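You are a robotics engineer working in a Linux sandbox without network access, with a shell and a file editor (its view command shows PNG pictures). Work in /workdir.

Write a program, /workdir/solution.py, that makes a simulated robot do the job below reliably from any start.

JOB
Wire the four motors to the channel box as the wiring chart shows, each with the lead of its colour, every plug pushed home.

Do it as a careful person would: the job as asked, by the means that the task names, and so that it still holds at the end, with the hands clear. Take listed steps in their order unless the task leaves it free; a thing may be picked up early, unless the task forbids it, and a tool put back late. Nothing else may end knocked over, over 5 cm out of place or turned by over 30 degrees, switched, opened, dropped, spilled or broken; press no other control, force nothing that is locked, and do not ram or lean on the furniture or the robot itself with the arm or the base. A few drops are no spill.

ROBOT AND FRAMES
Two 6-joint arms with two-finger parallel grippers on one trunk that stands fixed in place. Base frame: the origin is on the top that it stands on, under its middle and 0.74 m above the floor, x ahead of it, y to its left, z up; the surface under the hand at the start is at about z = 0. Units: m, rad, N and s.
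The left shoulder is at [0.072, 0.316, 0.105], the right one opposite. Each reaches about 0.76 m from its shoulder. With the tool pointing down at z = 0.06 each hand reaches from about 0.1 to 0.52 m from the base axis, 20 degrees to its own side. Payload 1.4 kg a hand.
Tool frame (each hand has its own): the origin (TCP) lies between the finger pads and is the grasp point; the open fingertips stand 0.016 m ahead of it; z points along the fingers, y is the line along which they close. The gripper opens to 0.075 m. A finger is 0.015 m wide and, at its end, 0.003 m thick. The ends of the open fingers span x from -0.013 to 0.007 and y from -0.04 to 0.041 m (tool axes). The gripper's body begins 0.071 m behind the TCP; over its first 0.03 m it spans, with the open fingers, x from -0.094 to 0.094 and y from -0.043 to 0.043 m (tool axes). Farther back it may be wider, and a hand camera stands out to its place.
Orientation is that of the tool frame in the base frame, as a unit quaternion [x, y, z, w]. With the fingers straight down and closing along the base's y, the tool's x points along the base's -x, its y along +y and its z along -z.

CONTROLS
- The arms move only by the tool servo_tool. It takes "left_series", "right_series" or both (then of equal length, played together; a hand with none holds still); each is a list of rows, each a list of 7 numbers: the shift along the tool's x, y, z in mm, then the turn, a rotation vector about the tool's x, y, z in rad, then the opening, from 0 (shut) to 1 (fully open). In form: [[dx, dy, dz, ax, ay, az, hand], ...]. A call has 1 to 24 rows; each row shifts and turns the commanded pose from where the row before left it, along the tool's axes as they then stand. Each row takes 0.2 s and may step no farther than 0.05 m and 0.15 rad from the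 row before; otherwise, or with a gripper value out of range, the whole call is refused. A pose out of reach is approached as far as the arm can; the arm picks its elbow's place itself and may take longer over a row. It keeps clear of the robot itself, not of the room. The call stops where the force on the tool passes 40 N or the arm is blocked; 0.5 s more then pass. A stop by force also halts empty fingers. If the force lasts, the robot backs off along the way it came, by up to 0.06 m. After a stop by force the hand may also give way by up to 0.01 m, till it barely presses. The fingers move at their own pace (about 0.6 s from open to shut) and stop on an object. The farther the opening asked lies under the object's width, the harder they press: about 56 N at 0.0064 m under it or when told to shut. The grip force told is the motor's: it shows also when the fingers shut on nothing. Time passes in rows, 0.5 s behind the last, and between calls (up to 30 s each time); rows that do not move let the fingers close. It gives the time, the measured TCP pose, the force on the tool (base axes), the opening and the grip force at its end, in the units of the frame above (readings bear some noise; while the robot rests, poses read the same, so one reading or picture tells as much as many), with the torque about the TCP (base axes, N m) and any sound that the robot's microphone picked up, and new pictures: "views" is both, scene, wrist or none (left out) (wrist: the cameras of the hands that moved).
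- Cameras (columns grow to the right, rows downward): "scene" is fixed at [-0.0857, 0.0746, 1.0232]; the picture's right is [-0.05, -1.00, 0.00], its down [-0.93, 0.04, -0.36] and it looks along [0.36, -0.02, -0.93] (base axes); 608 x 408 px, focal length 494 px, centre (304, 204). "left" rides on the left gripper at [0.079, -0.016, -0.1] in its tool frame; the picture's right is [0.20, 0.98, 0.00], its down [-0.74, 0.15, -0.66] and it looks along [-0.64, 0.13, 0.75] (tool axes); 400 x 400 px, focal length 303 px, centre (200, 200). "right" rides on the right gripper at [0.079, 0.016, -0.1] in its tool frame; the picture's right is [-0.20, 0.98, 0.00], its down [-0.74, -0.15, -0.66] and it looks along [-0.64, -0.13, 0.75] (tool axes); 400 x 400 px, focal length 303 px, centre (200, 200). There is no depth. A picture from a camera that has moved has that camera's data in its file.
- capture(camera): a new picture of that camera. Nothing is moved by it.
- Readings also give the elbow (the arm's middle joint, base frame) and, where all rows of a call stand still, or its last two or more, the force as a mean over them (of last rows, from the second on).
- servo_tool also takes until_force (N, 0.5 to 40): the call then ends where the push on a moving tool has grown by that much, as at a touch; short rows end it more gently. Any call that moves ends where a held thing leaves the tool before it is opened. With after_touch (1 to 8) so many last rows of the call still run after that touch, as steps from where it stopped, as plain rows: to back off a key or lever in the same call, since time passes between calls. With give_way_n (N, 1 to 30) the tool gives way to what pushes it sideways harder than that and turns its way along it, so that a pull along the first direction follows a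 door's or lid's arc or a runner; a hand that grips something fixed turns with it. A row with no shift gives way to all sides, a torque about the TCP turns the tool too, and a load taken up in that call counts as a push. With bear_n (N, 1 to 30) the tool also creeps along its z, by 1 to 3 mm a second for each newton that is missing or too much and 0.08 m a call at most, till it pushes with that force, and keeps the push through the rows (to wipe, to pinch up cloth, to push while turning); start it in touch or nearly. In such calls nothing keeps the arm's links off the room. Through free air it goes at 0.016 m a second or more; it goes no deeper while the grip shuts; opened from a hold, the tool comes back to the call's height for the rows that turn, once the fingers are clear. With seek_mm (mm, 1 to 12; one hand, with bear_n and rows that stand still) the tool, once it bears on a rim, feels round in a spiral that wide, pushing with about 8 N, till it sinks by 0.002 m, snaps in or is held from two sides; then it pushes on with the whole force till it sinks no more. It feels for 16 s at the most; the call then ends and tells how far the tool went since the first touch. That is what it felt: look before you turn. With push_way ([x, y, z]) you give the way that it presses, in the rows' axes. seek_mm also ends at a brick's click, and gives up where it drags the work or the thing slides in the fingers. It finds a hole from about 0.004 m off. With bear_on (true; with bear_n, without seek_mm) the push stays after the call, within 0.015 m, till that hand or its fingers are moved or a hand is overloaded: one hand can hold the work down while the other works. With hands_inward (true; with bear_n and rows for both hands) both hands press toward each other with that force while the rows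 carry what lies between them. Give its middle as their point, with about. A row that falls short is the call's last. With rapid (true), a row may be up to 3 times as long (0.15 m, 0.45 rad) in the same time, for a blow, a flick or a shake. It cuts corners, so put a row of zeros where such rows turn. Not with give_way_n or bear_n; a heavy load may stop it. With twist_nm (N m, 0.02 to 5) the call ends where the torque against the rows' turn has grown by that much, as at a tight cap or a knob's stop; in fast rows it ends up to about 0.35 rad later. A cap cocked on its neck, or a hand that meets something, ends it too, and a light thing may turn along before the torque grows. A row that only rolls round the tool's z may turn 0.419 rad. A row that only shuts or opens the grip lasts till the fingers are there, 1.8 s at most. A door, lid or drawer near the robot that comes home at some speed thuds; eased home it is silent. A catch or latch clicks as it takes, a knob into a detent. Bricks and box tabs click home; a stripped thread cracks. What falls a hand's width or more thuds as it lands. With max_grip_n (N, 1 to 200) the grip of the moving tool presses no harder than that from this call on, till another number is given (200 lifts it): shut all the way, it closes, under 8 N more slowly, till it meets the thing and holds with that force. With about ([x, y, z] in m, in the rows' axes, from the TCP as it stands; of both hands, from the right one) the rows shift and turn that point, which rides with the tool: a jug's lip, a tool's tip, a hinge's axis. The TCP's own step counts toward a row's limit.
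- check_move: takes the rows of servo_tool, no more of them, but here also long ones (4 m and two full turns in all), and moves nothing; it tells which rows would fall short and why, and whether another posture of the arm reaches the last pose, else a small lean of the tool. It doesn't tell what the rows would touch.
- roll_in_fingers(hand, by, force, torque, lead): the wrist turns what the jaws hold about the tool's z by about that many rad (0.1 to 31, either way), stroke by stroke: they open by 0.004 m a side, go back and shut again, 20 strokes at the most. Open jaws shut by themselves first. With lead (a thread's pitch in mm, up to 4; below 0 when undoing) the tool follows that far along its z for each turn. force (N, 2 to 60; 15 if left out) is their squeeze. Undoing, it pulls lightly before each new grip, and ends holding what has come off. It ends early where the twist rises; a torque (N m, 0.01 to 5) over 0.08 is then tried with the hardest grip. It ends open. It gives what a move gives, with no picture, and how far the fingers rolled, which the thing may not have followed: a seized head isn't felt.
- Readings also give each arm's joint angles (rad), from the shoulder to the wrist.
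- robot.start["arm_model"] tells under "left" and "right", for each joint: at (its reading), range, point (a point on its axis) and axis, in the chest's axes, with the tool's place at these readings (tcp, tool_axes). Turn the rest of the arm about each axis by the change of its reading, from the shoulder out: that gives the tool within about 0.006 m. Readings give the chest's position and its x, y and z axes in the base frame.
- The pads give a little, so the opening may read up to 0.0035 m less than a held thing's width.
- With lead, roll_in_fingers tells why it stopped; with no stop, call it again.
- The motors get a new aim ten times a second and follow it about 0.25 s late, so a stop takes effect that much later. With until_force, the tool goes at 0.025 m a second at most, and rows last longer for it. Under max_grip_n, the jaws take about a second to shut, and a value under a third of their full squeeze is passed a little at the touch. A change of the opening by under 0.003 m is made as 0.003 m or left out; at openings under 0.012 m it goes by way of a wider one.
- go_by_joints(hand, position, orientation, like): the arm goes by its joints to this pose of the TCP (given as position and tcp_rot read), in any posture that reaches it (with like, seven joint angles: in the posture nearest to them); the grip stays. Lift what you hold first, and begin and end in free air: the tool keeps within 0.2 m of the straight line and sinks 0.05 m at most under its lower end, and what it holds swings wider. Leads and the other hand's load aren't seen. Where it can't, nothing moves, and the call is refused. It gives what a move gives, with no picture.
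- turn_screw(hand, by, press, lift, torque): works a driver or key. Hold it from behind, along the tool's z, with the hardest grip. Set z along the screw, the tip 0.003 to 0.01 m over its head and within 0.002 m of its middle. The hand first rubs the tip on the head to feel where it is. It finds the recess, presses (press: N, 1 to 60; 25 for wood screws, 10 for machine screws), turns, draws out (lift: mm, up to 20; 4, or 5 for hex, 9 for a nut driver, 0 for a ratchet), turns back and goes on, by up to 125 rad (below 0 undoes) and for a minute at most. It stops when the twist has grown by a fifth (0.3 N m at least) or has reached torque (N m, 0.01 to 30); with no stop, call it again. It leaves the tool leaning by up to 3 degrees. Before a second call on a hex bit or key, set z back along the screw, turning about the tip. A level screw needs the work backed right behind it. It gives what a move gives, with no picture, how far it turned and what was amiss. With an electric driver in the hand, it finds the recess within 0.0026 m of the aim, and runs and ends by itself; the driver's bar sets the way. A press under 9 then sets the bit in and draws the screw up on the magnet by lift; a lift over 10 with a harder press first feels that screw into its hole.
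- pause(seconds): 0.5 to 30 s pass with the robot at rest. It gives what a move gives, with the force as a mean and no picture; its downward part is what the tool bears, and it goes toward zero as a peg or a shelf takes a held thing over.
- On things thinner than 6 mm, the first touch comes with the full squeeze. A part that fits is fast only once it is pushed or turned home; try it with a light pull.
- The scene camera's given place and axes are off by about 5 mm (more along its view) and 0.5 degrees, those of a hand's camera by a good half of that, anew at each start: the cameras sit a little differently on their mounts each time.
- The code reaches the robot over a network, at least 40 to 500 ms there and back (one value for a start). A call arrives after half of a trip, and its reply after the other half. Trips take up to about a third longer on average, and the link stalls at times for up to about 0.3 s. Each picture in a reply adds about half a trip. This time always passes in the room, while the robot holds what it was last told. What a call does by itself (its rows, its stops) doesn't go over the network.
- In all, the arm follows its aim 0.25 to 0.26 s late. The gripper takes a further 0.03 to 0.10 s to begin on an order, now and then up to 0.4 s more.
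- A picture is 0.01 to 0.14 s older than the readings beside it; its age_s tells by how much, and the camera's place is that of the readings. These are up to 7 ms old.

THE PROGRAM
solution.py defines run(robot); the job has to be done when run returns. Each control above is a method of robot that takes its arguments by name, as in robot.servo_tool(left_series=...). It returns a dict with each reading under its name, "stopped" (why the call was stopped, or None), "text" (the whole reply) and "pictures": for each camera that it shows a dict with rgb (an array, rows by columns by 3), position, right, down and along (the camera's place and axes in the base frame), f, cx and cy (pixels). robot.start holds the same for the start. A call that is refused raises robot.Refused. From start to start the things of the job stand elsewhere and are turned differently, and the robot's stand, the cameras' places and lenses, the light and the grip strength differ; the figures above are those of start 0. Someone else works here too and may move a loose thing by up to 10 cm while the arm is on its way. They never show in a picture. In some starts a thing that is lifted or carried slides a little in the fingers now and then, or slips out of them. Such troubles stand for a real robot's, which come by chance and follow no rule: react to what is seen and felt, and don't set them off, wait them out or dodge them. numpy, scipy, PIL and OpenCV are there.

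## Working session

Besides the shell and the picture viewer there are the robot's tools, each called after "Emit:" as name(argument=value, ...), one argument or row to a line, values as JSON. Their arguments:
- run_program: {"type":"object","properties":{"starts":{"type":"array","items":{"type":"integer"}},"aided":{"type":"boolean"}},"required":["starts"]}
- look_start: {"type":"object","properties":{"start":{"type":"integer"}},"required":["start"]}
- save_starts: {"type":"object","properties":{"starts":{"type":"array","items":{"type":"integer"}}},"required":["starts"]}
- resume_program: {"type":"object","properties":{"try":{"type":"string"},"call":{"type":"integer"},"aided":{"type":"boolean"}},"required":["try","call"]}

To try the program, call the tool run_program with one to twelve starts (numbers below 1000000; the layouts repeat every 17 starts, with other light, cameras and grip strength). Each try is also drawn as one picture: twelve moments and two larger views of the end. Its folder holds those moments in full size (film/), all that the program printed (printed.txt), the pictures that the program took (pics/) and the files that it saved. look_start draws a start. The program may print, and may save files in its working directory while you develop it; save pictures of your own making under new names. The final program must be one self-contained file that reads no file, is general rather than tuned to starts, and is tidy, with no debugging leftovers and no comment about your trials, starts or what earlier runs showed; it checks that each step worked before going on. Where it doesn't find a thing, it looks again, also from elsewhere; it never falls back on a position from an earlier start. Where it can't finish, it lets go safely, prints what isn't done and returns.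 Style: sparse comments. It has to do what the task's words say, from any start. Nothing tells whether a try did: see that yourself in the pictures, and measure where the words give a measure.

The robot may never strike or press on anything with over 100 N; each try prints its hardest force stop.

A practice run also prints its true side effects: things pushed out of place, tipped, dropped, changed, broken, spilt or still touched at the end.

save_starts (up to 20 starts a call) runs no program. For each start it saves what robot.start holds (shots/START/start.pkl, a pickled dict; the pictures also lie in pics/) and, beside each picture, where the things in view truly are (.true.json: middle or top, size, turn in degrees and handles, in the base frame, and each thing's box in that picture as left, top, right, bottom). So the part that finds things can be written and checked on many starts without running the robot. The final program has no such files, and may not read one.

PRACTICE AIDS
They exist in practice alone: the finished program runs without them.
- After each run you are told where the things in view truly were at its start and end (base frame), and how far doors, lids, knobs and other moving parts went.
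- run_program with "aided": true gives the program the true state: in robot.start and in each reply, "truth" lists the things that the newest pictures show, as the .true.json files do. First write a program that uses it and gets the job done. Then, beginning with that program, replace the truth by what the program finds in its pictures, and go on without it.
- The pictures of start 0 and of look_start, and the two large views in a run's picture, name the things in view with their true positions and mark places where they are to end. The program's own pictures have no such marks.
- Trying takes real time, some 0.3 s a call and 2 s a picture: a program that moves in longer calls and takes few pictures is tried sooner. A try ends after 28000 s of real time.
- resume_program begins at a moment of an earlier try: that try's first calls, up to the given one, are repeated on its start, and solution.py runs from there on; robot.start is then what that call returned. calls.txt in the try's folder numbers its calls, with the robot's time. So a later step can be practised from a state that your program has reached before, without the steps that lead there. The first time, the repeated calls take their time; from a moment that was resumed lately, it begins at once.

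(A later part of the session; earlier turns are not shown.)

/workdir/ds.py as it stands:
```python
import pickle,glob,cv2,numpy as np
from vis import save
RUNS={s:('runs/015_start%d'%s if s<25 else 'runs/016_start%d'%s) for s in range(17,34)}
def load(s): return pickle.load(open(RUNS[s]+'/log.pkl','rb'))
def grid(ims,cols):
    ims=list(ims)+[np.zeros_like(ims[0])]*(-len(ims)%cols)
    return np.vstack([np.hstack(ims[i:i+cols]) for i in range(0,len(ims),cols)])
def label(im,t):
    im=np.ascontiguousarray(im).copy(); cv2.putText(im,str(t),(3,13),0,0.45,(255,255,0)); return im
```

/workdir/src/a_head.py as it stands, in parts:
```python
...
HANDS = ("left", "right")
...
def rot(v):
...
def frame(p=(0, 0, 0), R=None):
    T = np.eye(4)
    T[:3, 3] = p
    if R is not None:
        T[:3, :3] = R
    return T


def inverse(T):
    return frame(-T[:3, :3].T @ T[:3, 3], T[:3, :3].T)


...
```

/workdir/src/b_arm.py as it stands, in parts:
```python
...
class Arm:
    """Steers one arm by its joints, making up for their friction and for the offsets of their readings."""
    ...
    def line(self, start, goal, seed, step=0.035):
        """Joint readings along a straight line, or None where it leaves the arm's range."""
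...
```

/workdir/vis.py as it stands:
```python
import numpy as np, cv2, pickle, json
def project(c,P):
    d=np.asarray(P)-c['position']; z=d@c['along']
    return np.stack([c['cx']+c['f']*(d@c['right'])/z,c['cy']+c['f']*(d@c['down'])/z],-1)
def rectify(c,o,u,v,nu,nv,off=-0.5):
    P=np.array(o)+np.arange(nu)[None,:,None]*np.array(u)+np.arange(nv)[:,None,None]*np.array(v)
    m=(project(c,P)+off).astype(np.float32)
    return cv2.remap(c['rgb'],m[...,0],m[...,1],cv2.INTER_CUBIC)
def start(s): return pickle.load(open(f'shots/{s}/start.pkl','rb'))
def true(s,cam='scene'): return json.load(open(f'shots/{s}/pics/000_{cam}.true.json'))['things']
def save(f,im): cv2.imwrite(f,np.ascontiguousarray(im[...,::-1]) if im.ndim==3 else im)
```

View /workdir/v/a.png

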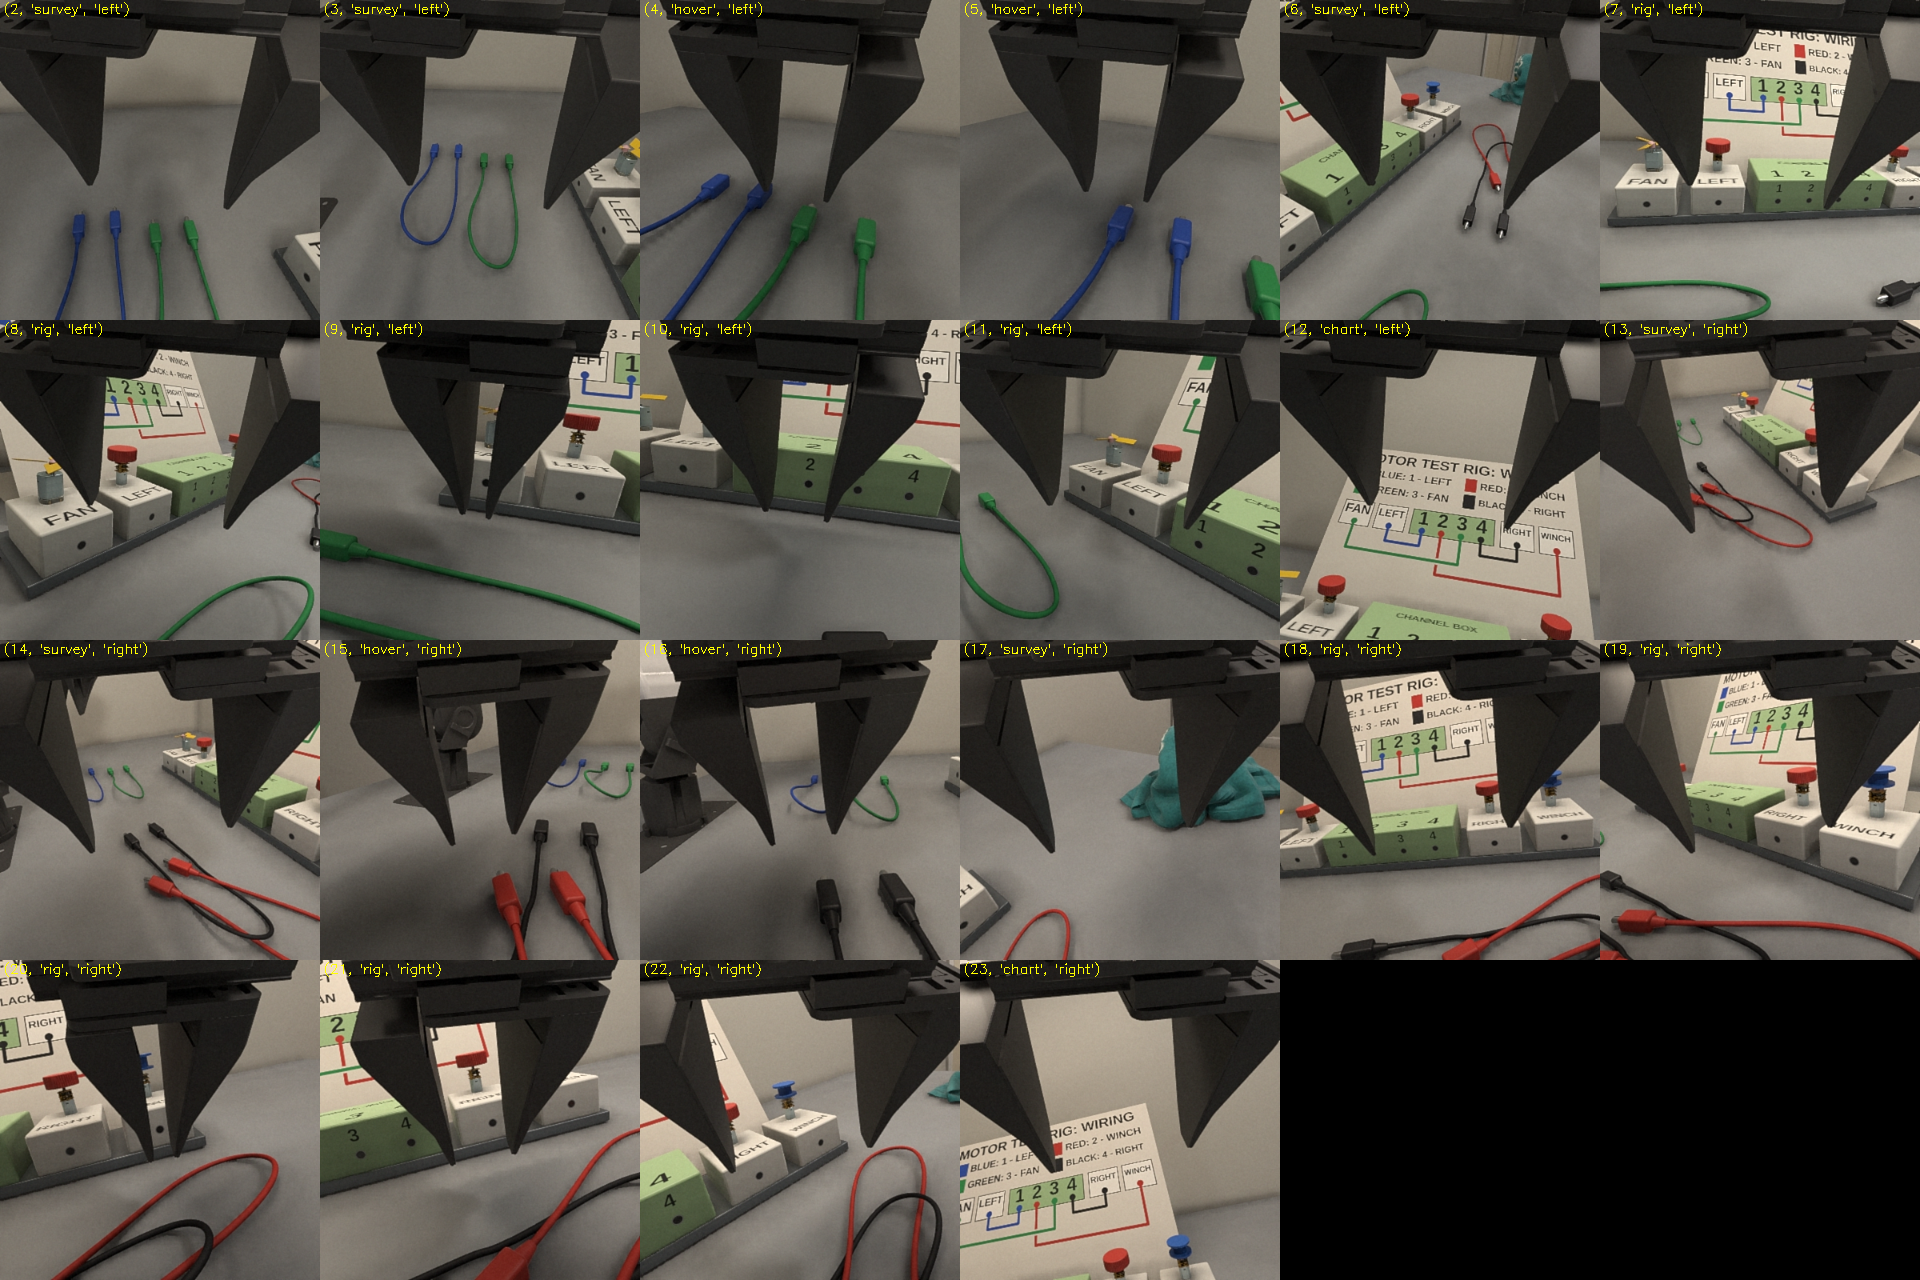

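```bash
cd /workdir && cat > fing.py <<'EOF'
exec(open('src/a_head.py').read()+open('src/b_arm.py').read())
from ds import *
from scipy.sparse import lil_matrix
np.set_printoptions(suppress=True,linewidth=200,precision=2)
def campose(c): return frame(c['position'],Rotation.from_matrix(np.array([c['right'],c['down'],c['along']]).T).as_matrix())
# per finger (mm): x1,t1,x2, knee xyz, far-knee x z, shoulder xyz, top xyz, near top x z, far top x z
G0=np.array([7,2.5,-8, 10,7,-4, -17,-4, 18,27,-42, 21,29,-55, 18,-48, -45,-48.]*2).reshape(2,-1)
def verts(g,gap):
    out=[]
    for f,s in zip(g,(1,-1)):
        x1,t1,x2,kx,ky,kz,fx,fz,sx,sy,sz,tx,ty,tz,nx,nz,bx,bz=f
        v=np.array([(x1,0,16),(x1,t1,16),(x2,0,16),(kx,ky,kz),(fx,0,fz),(x1+(nx-x1)*(16-kz)/(16-nz),0,kz),(sx,sy,sz),(tx,ty,tz),(nx,0,nz),(bx,0,bz)])*1e-3
        v[:,1]=s*(v[:,1]+gap/2); out.append(v)
    return np.vstack(out)
PARTS=[[0,1,2,3,4,5],[3,4,5,6,7,8,9]]; PARTS=PARTS+[[i+10 for i in p] for p in PARTS]
class V:
    def __init__(s,o,h,mount,k):
        c=o['pictures'][h]; s.rgb=c['rgb']; s.f=c['f']; s.gap=o[h+'_finger_gap']; s.mount=mount; s.k=k; s.m=np.array([1,1 if h=='right' else -1,1])
        s.g=cv2.GaussianBlur(s.rgb.astype(np.float32).mean(2),(0,0),0.6)
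    def uv(s,P,x):
        T=frame(s.mount[:3,3]+x[:3]*1e-3,rot(x[3:]*1e-3)@s.mount[:3,:3]); d=(P*s.m-T[:3,3])@T[:3,:3]; return d[:,:2]/d[:,2:]*s.f+199.5
    def measure(s,g,x,R):
        uv=s.uv(verts(g,s.gap),x); H=[np.array(p)[cv2.convexHull(uv[p].astype(np.float32),returnPoints=False)[:,0]] for p in PARTS]
        S=[]
        for a,h in enumerate(H):
            cen=uv[h].mean(0)
            for i,j in zip(h,np.roll(h,-1)):
                d=uv[j]-uv[i]; L=np.linalg.norm(d)
                if L<2.5: continue
                n=np.array([d[1],-d[0]])/L; n*=np.sign(n@(uv[i]-cen)); N=int(L/6)+1
                for t in (np.arange(N)+.5)/N:
                    p=uv[i]+d*t+n*1.5
                    if p[1]<305 and 10<p[0]<390 and all(cv2.pointPolygonTest(uv[b].astype(np.float32),tuple(p),False)<0 for b in H): S.append((i,j,t,*n))
        S=np.array(S); i,j=S[:,:2].T.astype(int); t=S[:,2:3]; n=S[:,3:]; p=uv[i]*(1-t)+uv[j]*t
        k=np.arange(-R,R+.01,0.2); line=p[:,None]+n[:,None]*k[None,:,None]
        sm=lambda q:map_coordinates(s.g,[q[...,1],q[...,0]],order=1,mode='nearest')
        a,b=sm(line+n[:,None]*.7),sm(line-n[:,None]*.7); gr=(a-b)*(sm(line-n[:,None]*2.5)<90); m=gr.argmax(1); ok=(gr.max(1)>6)&(m>0)&(m<len(k)-1)
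        s.i,s.j,s.t,s.n,s.p=i[ok],j[ok],t[ok],n[ok],line[np.arange(len(m)),m][ok]
    def res(s,g,x):
        uv=s.uv(verts(g,s.gap),x); return ((uv[s.i]*(1-s.t)+uv[s.j]*s.t-s.p)*s.n).sum(1)
if __name__=='__main__':
  Vs=[];k=0
  for st in RUNS:
    L=load(st)
    class R: start=L[0]
    for h in HANDS:
        A=Arm(R,h); mount=inverse(A.read_pose)@campose(L[0]['pictures'][h]); os=[o for o in L if o.get('hand')==h]
        pick=[o for o in os if o['tag']=='survey'][:1]+[o for o in os if o['tag']=='hover'][:1]+[o for o in os if o[h+'_finger_gap']<0.02]+[o for o in os if o['tag']=='chart']
        Vs+=[V(o,h,mount,k) for o in pick]; k+=1
  X=np.zeros((k,6)); G=G0.copy(); sig=np.array([2,2,2,4,4,4.])
  for it,Rr in enumerate((14,10,7,5,3,2,2)):
    for v in Vs: v.measure(G,X[v.k],Rr)
    def res(z):
        g=z[:G.size].reshape(2,-1); x=z[G.size:].reshape(-1,6)
        return np.concatenate([v.res(g,x[v.k])/0.7 for v in Vs]+[(x/sig).ravel(),((g-G0)/6).ravel()])
    z=np.r_[G.ravel(),X.ravel()]; n=len(res(z)); Sp=lil_matrix((n,len(z))); Sp[:,:G.size]=1; a=0
    for v in Vs: Sp[a:a+len(v.i),G.size+6*v.k:G.size+6*v.k+6]=1; a+=len(v.i)
    for i in range(X.size): Sp[a+i,G.size+i]=1
    z=least_squares(res,z,jac_sparsity=Sp,loss='soft_l1',max_nfev=12,x_scale='jac',diff_step=None).x
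    G=z[:G.size].reshape(2,-1); X=z[G.size:].reshape(-1,6); r=np.concatenate([v.res(G,X[v.k]) for v in Vs])
    print(Rr,len(r),np.percentile(abs(r),[50,80,95]),X.mean(0),X.std(0))
  print(G); pickle.dump((G,X),open('G.pkl','wb'))
  ims=[]
  for v in Vs[:4]+Vs[20:24]:
    im=cv2.resize((255*(v.rgb/255)**.7).astype(np.uint8),None,fx=1.2,fy=1.2); uv=v.uv(verts(G,v.gap),X[v.k])
    for p in PARTS: cv2.polylines(im,[cv2.convexHull((((uv[p]+.5)*1.2-.5)*16).astype(np.int32))],True,(255,0,0),1,cv2.LINE_AA,4)
    ims.append(im[::-1,::-1][:340])
  save('v/a.png',grid(ims,4))
EOF
time python fing.py
```

```text
14 10426 [ 0.66  2.66 10.63] [ 1.49  0.11 -0.25  0.8   4.29 -0.27] [ 2.59  0.76  2.77 12.09 15.76  8.74]
10 11264 [0.45 1.73 5.94] [ 1.09 -0.08 -0.29  0.06  4.17 -0.88] [ 3.05  2.55  3.49 10.59 26.21  5.94]
7 11075 [0.39 1.38 3.7 ] [ 0.51 -0.05  0.    0.16  2.2  -0.24] [ 3.48  2.75  3.37 11.04 26.5   4.44]
5 10902 [0.36 1.17 2.85] [ 0.5  -0.08  0.03 -0.34  2.38 -0.11] [ 3.25  2.78  3.09 11.34 19.06  4.75]
3 10510 [0.32 0.88 2.02] [ 0.54 -0.08  0.3  -0.39  1.82 -0.04] [ 3.14  2.87  3.01  6.95 13.02  4.62]
2 10061 [0.26 0.66 1.42] [ 0.59 -0.05  0.48 -0.18  1.16  0.12] [ 3.16  2.78  3.01  4.47 10.86  3.53]
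2 10038 [0.24 0.61 1.34] [ 0.63 -0.04  0.56 -0.15  0.83  0.15] [3.13 2.73 3.08 3.99 8.6  3.57]
[[  5.6    2.72  -5.13   5.47   8.13 -13.24 -17.16   2.84  12.58  32.12 -37.06   9.27  33.52 -50.86  -1.97  -6.5  -42.12 -48.38]
 [  5.7    2.59  -5.15   5.81   8.41 -15.1  -17.23   2.52  17.33  26.92 -44.06  28.56  22.84 -59.42  13.4  -48.44 -42.21 -33.37]]
real	0m51.878s
user	1m3.373s
sys	0m0.443s
```

View /workdir/v/a.png

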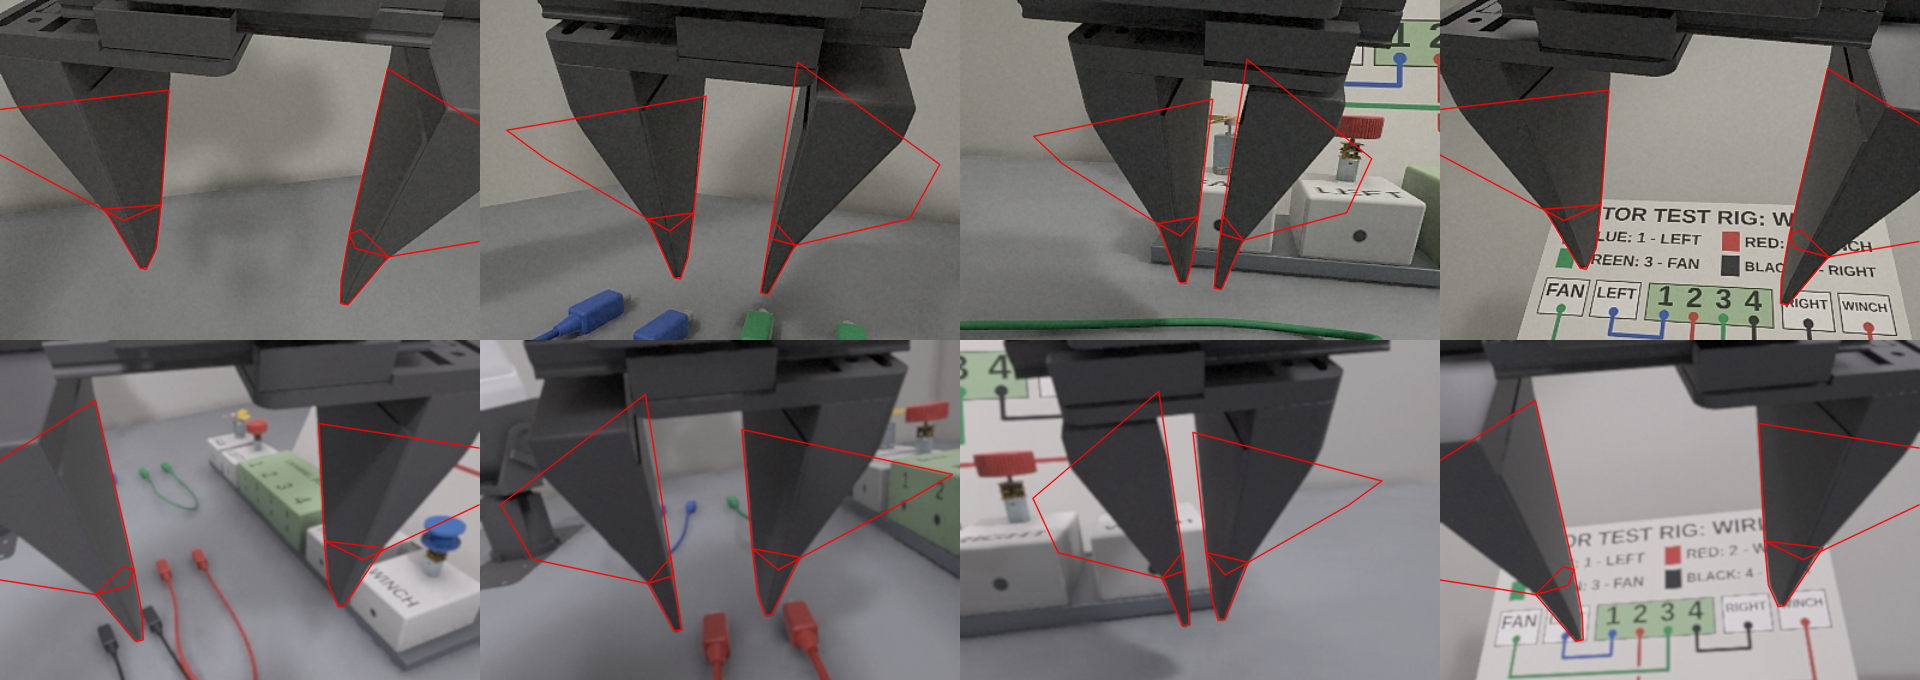

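```bash
cd /workdir && cat > t1.py <<'EOF'
from fing import *
L=pickle.load(open('runs/014_start7/log.pkl','rb'))
class R: start=L[0]
A=Arm(R,'right'); M=inverse(A.read_pose)@campose(L[0]['pictures']['right']); f=L[0]['pictures']['right']['f']
def tri(s,obs):
    def r(p):
        o=[]
        for g,(x,y) in obs:
            d=(np.array([p[0],s*(p[1]+g/2),p[2]])*1e-3-M[:3,3])@M[:3,:3]; o+=list(d[:2]/d[2]*f+199.5-[399-x,399-y])
        return o
    z=least_squares(r,[0,0,0]); return z.x,z.fun
for n,s,o in [('tipN',1,[(75,(123,257)),(31.5,(171,249)),(11.25,(193.5,245))]),('kneeN',1,[(75,(93,224)),(31.5,(151.4,215.9)),(11.25,(177,211))]),('shN',1,[(31.5,(67,129.3)),(11.25,(105.3,123.5))]),('topN',1,[(31.5,(58.4,105.9)),(11.25,(100.2,100))]),('innN',1,[(75,(52,105)),(31.5,(138.6,95.2))]),
 ('kneeF',-1,[(75,(317,188)),(31.5,(269.5,196.3)),(11.25,(243,200.3))]),('shF',-1,[(75,(393,105)),(31.5,(333.9,108.9)),(11.25,(306.2,114.6))]),('topF',-1,[(31.5,(359,44)),(11.25,(323,47.6))]),('innF',-1,[(75,(345,97)),(31.5,(279,106)),(11.25,(247,109))]),('farF',-1,[(75,(267.6,77)),(31.5,(223.9,81.6)),(11.25,(202.6,83.9))])]:
    print(n,*tri(s,o))
EOF
python t1.py
```

```text
tipN [ 4.7  -2.79 18.54] [ 0.07 -0.28 -0.36  0.22  0.29  0.06]
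kneeN [ 5.09  3.25 -8.23] [-0.13 -0.5   0.28  0.63 -0.14 -0.12]
shN [  5.71  20.79 -51.27] [ 0.08  0.65 -0.08 -0.66]
topN [  6.99  20.27 -59.07] [ 0.08  0.71 -0.08 -0.72]
innN [  4.93   0.54 -58.21] [ 0.03  0.3  -0.03 -0.32]
kneeF [ 4.88 12.69 -8.25] [-0.57 -0.34  1.58  0.07 -1.    0.26]
shF [  1.74  30.78 -43.54] [ 0.26  1.47 -0.45 -1.82  0.2   0.39]
topF [  7.29  26.09 -67.37] [-0.01 -0.14  0.01  0.14]
innF [  4.43   8.88 -49.92] [-0.02 -0.58 -0.07  0.67  0.08 -0.11]
farF [-50.9    7.48 -29.07] [-0.06 -0.07  0.15 -0.02 -0.09  0.09]
```

```bash
cd /workdir && python - <<'EOF'
s=open('fing.py').read()
a=s.index('G0=np.array'); b=s.index('PARTS=[[')
s=s[:a]+'''G0=np.array([5.6,2.6,-6, 8.2,-10, 26,-50, -17,2, -45,-33.]*2).reshape(2,-1)
def verts(g,gap):
    out=[]
    for f,s in zip((g[0],g[0]),(1,-1)):
        x1,t1,x2,ky,kz,sy,sz,fx,fz,bx,bz=f
        v=np.array([(x1,0,16),(x1,t1,16),(x2,0,16),(x1,ky,kz),(fx,0,fz),(x1,0,kz),(x1,sy,sz),(x1,sy,-72),(x1,0,-72),(bx,0,bz)])*1e-3
        v[:,1]=s*(v[:,1]+gap/2); out.append(v)
    return np.vstack(out)
'''+s[b:]
s=s.replace("sig=np.array([2,2,2,4,4,4.])","sig=np.array([2,2,2,3,3,3.])").replace("(14,10,7,5,3,2,2)","(14,12,8,5,3,2,2)").replace("max_nfev=12","max_nfev=20")
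open('fing.py','w').write(s)
EOF
time python fing.py
```

```text
14 14155 [0.45 1.27 5.42] [ 0.35  0.02 -0.23  0.55  7.33 -0.51] [ 3.04  1.7   3.17 18.85 13.33  9.9 ]
12 14419 [0.36 1.   5.98] [0.6  0.08 0.4  0.97 3.39 0.14] [ 3.12  2.24  3.34 10.08  8.26  9.83]
8 14427 [0.31 0.78 3.64] [ 0.64 -0.08  0.51 -0.19  2.76 -0.18] [3.19 2.17 3.23 5.6  4.73 8.03]
5 14213 [0.26 0.65 2.45] [ 0.62 -0.09  0.59 -0.5   2.26  0.04] [3.22 2.21 3.23 3.61 3.32 5.84]
3 13817 [0.22 0.54 1.44] [ 0.52 -0.09  0.68 -0.58  1.32  0.08] [3.19 2.31 3.26 3.33 2.99 3.97]
2 13491 [0.2  0.44 1.14] [ 0.46 -0.1   0.68 -0.6   1.32  0.03] [3.18 2.37 3.29 3.5  2.95 3.51]
2 13470 [0.2  0.41 1.17] [ 0.47 -0.09  0.69 -0.57  1.23  0.07] [3.19 2.37 3.29 3.54 2.96 3.47]
[[  5.65   2.69  -5.06   7.43 -10.73  25.11 -53.12 -15.06   5.62 -35.01 -23.84]
 [  5.6    2.6   -6.     8.2  -10.    26.   -50.   -17.     2.   -45.   -33.  ]]
real	0m56.945s
user	1m11.021s
sys	0m0.456s
```

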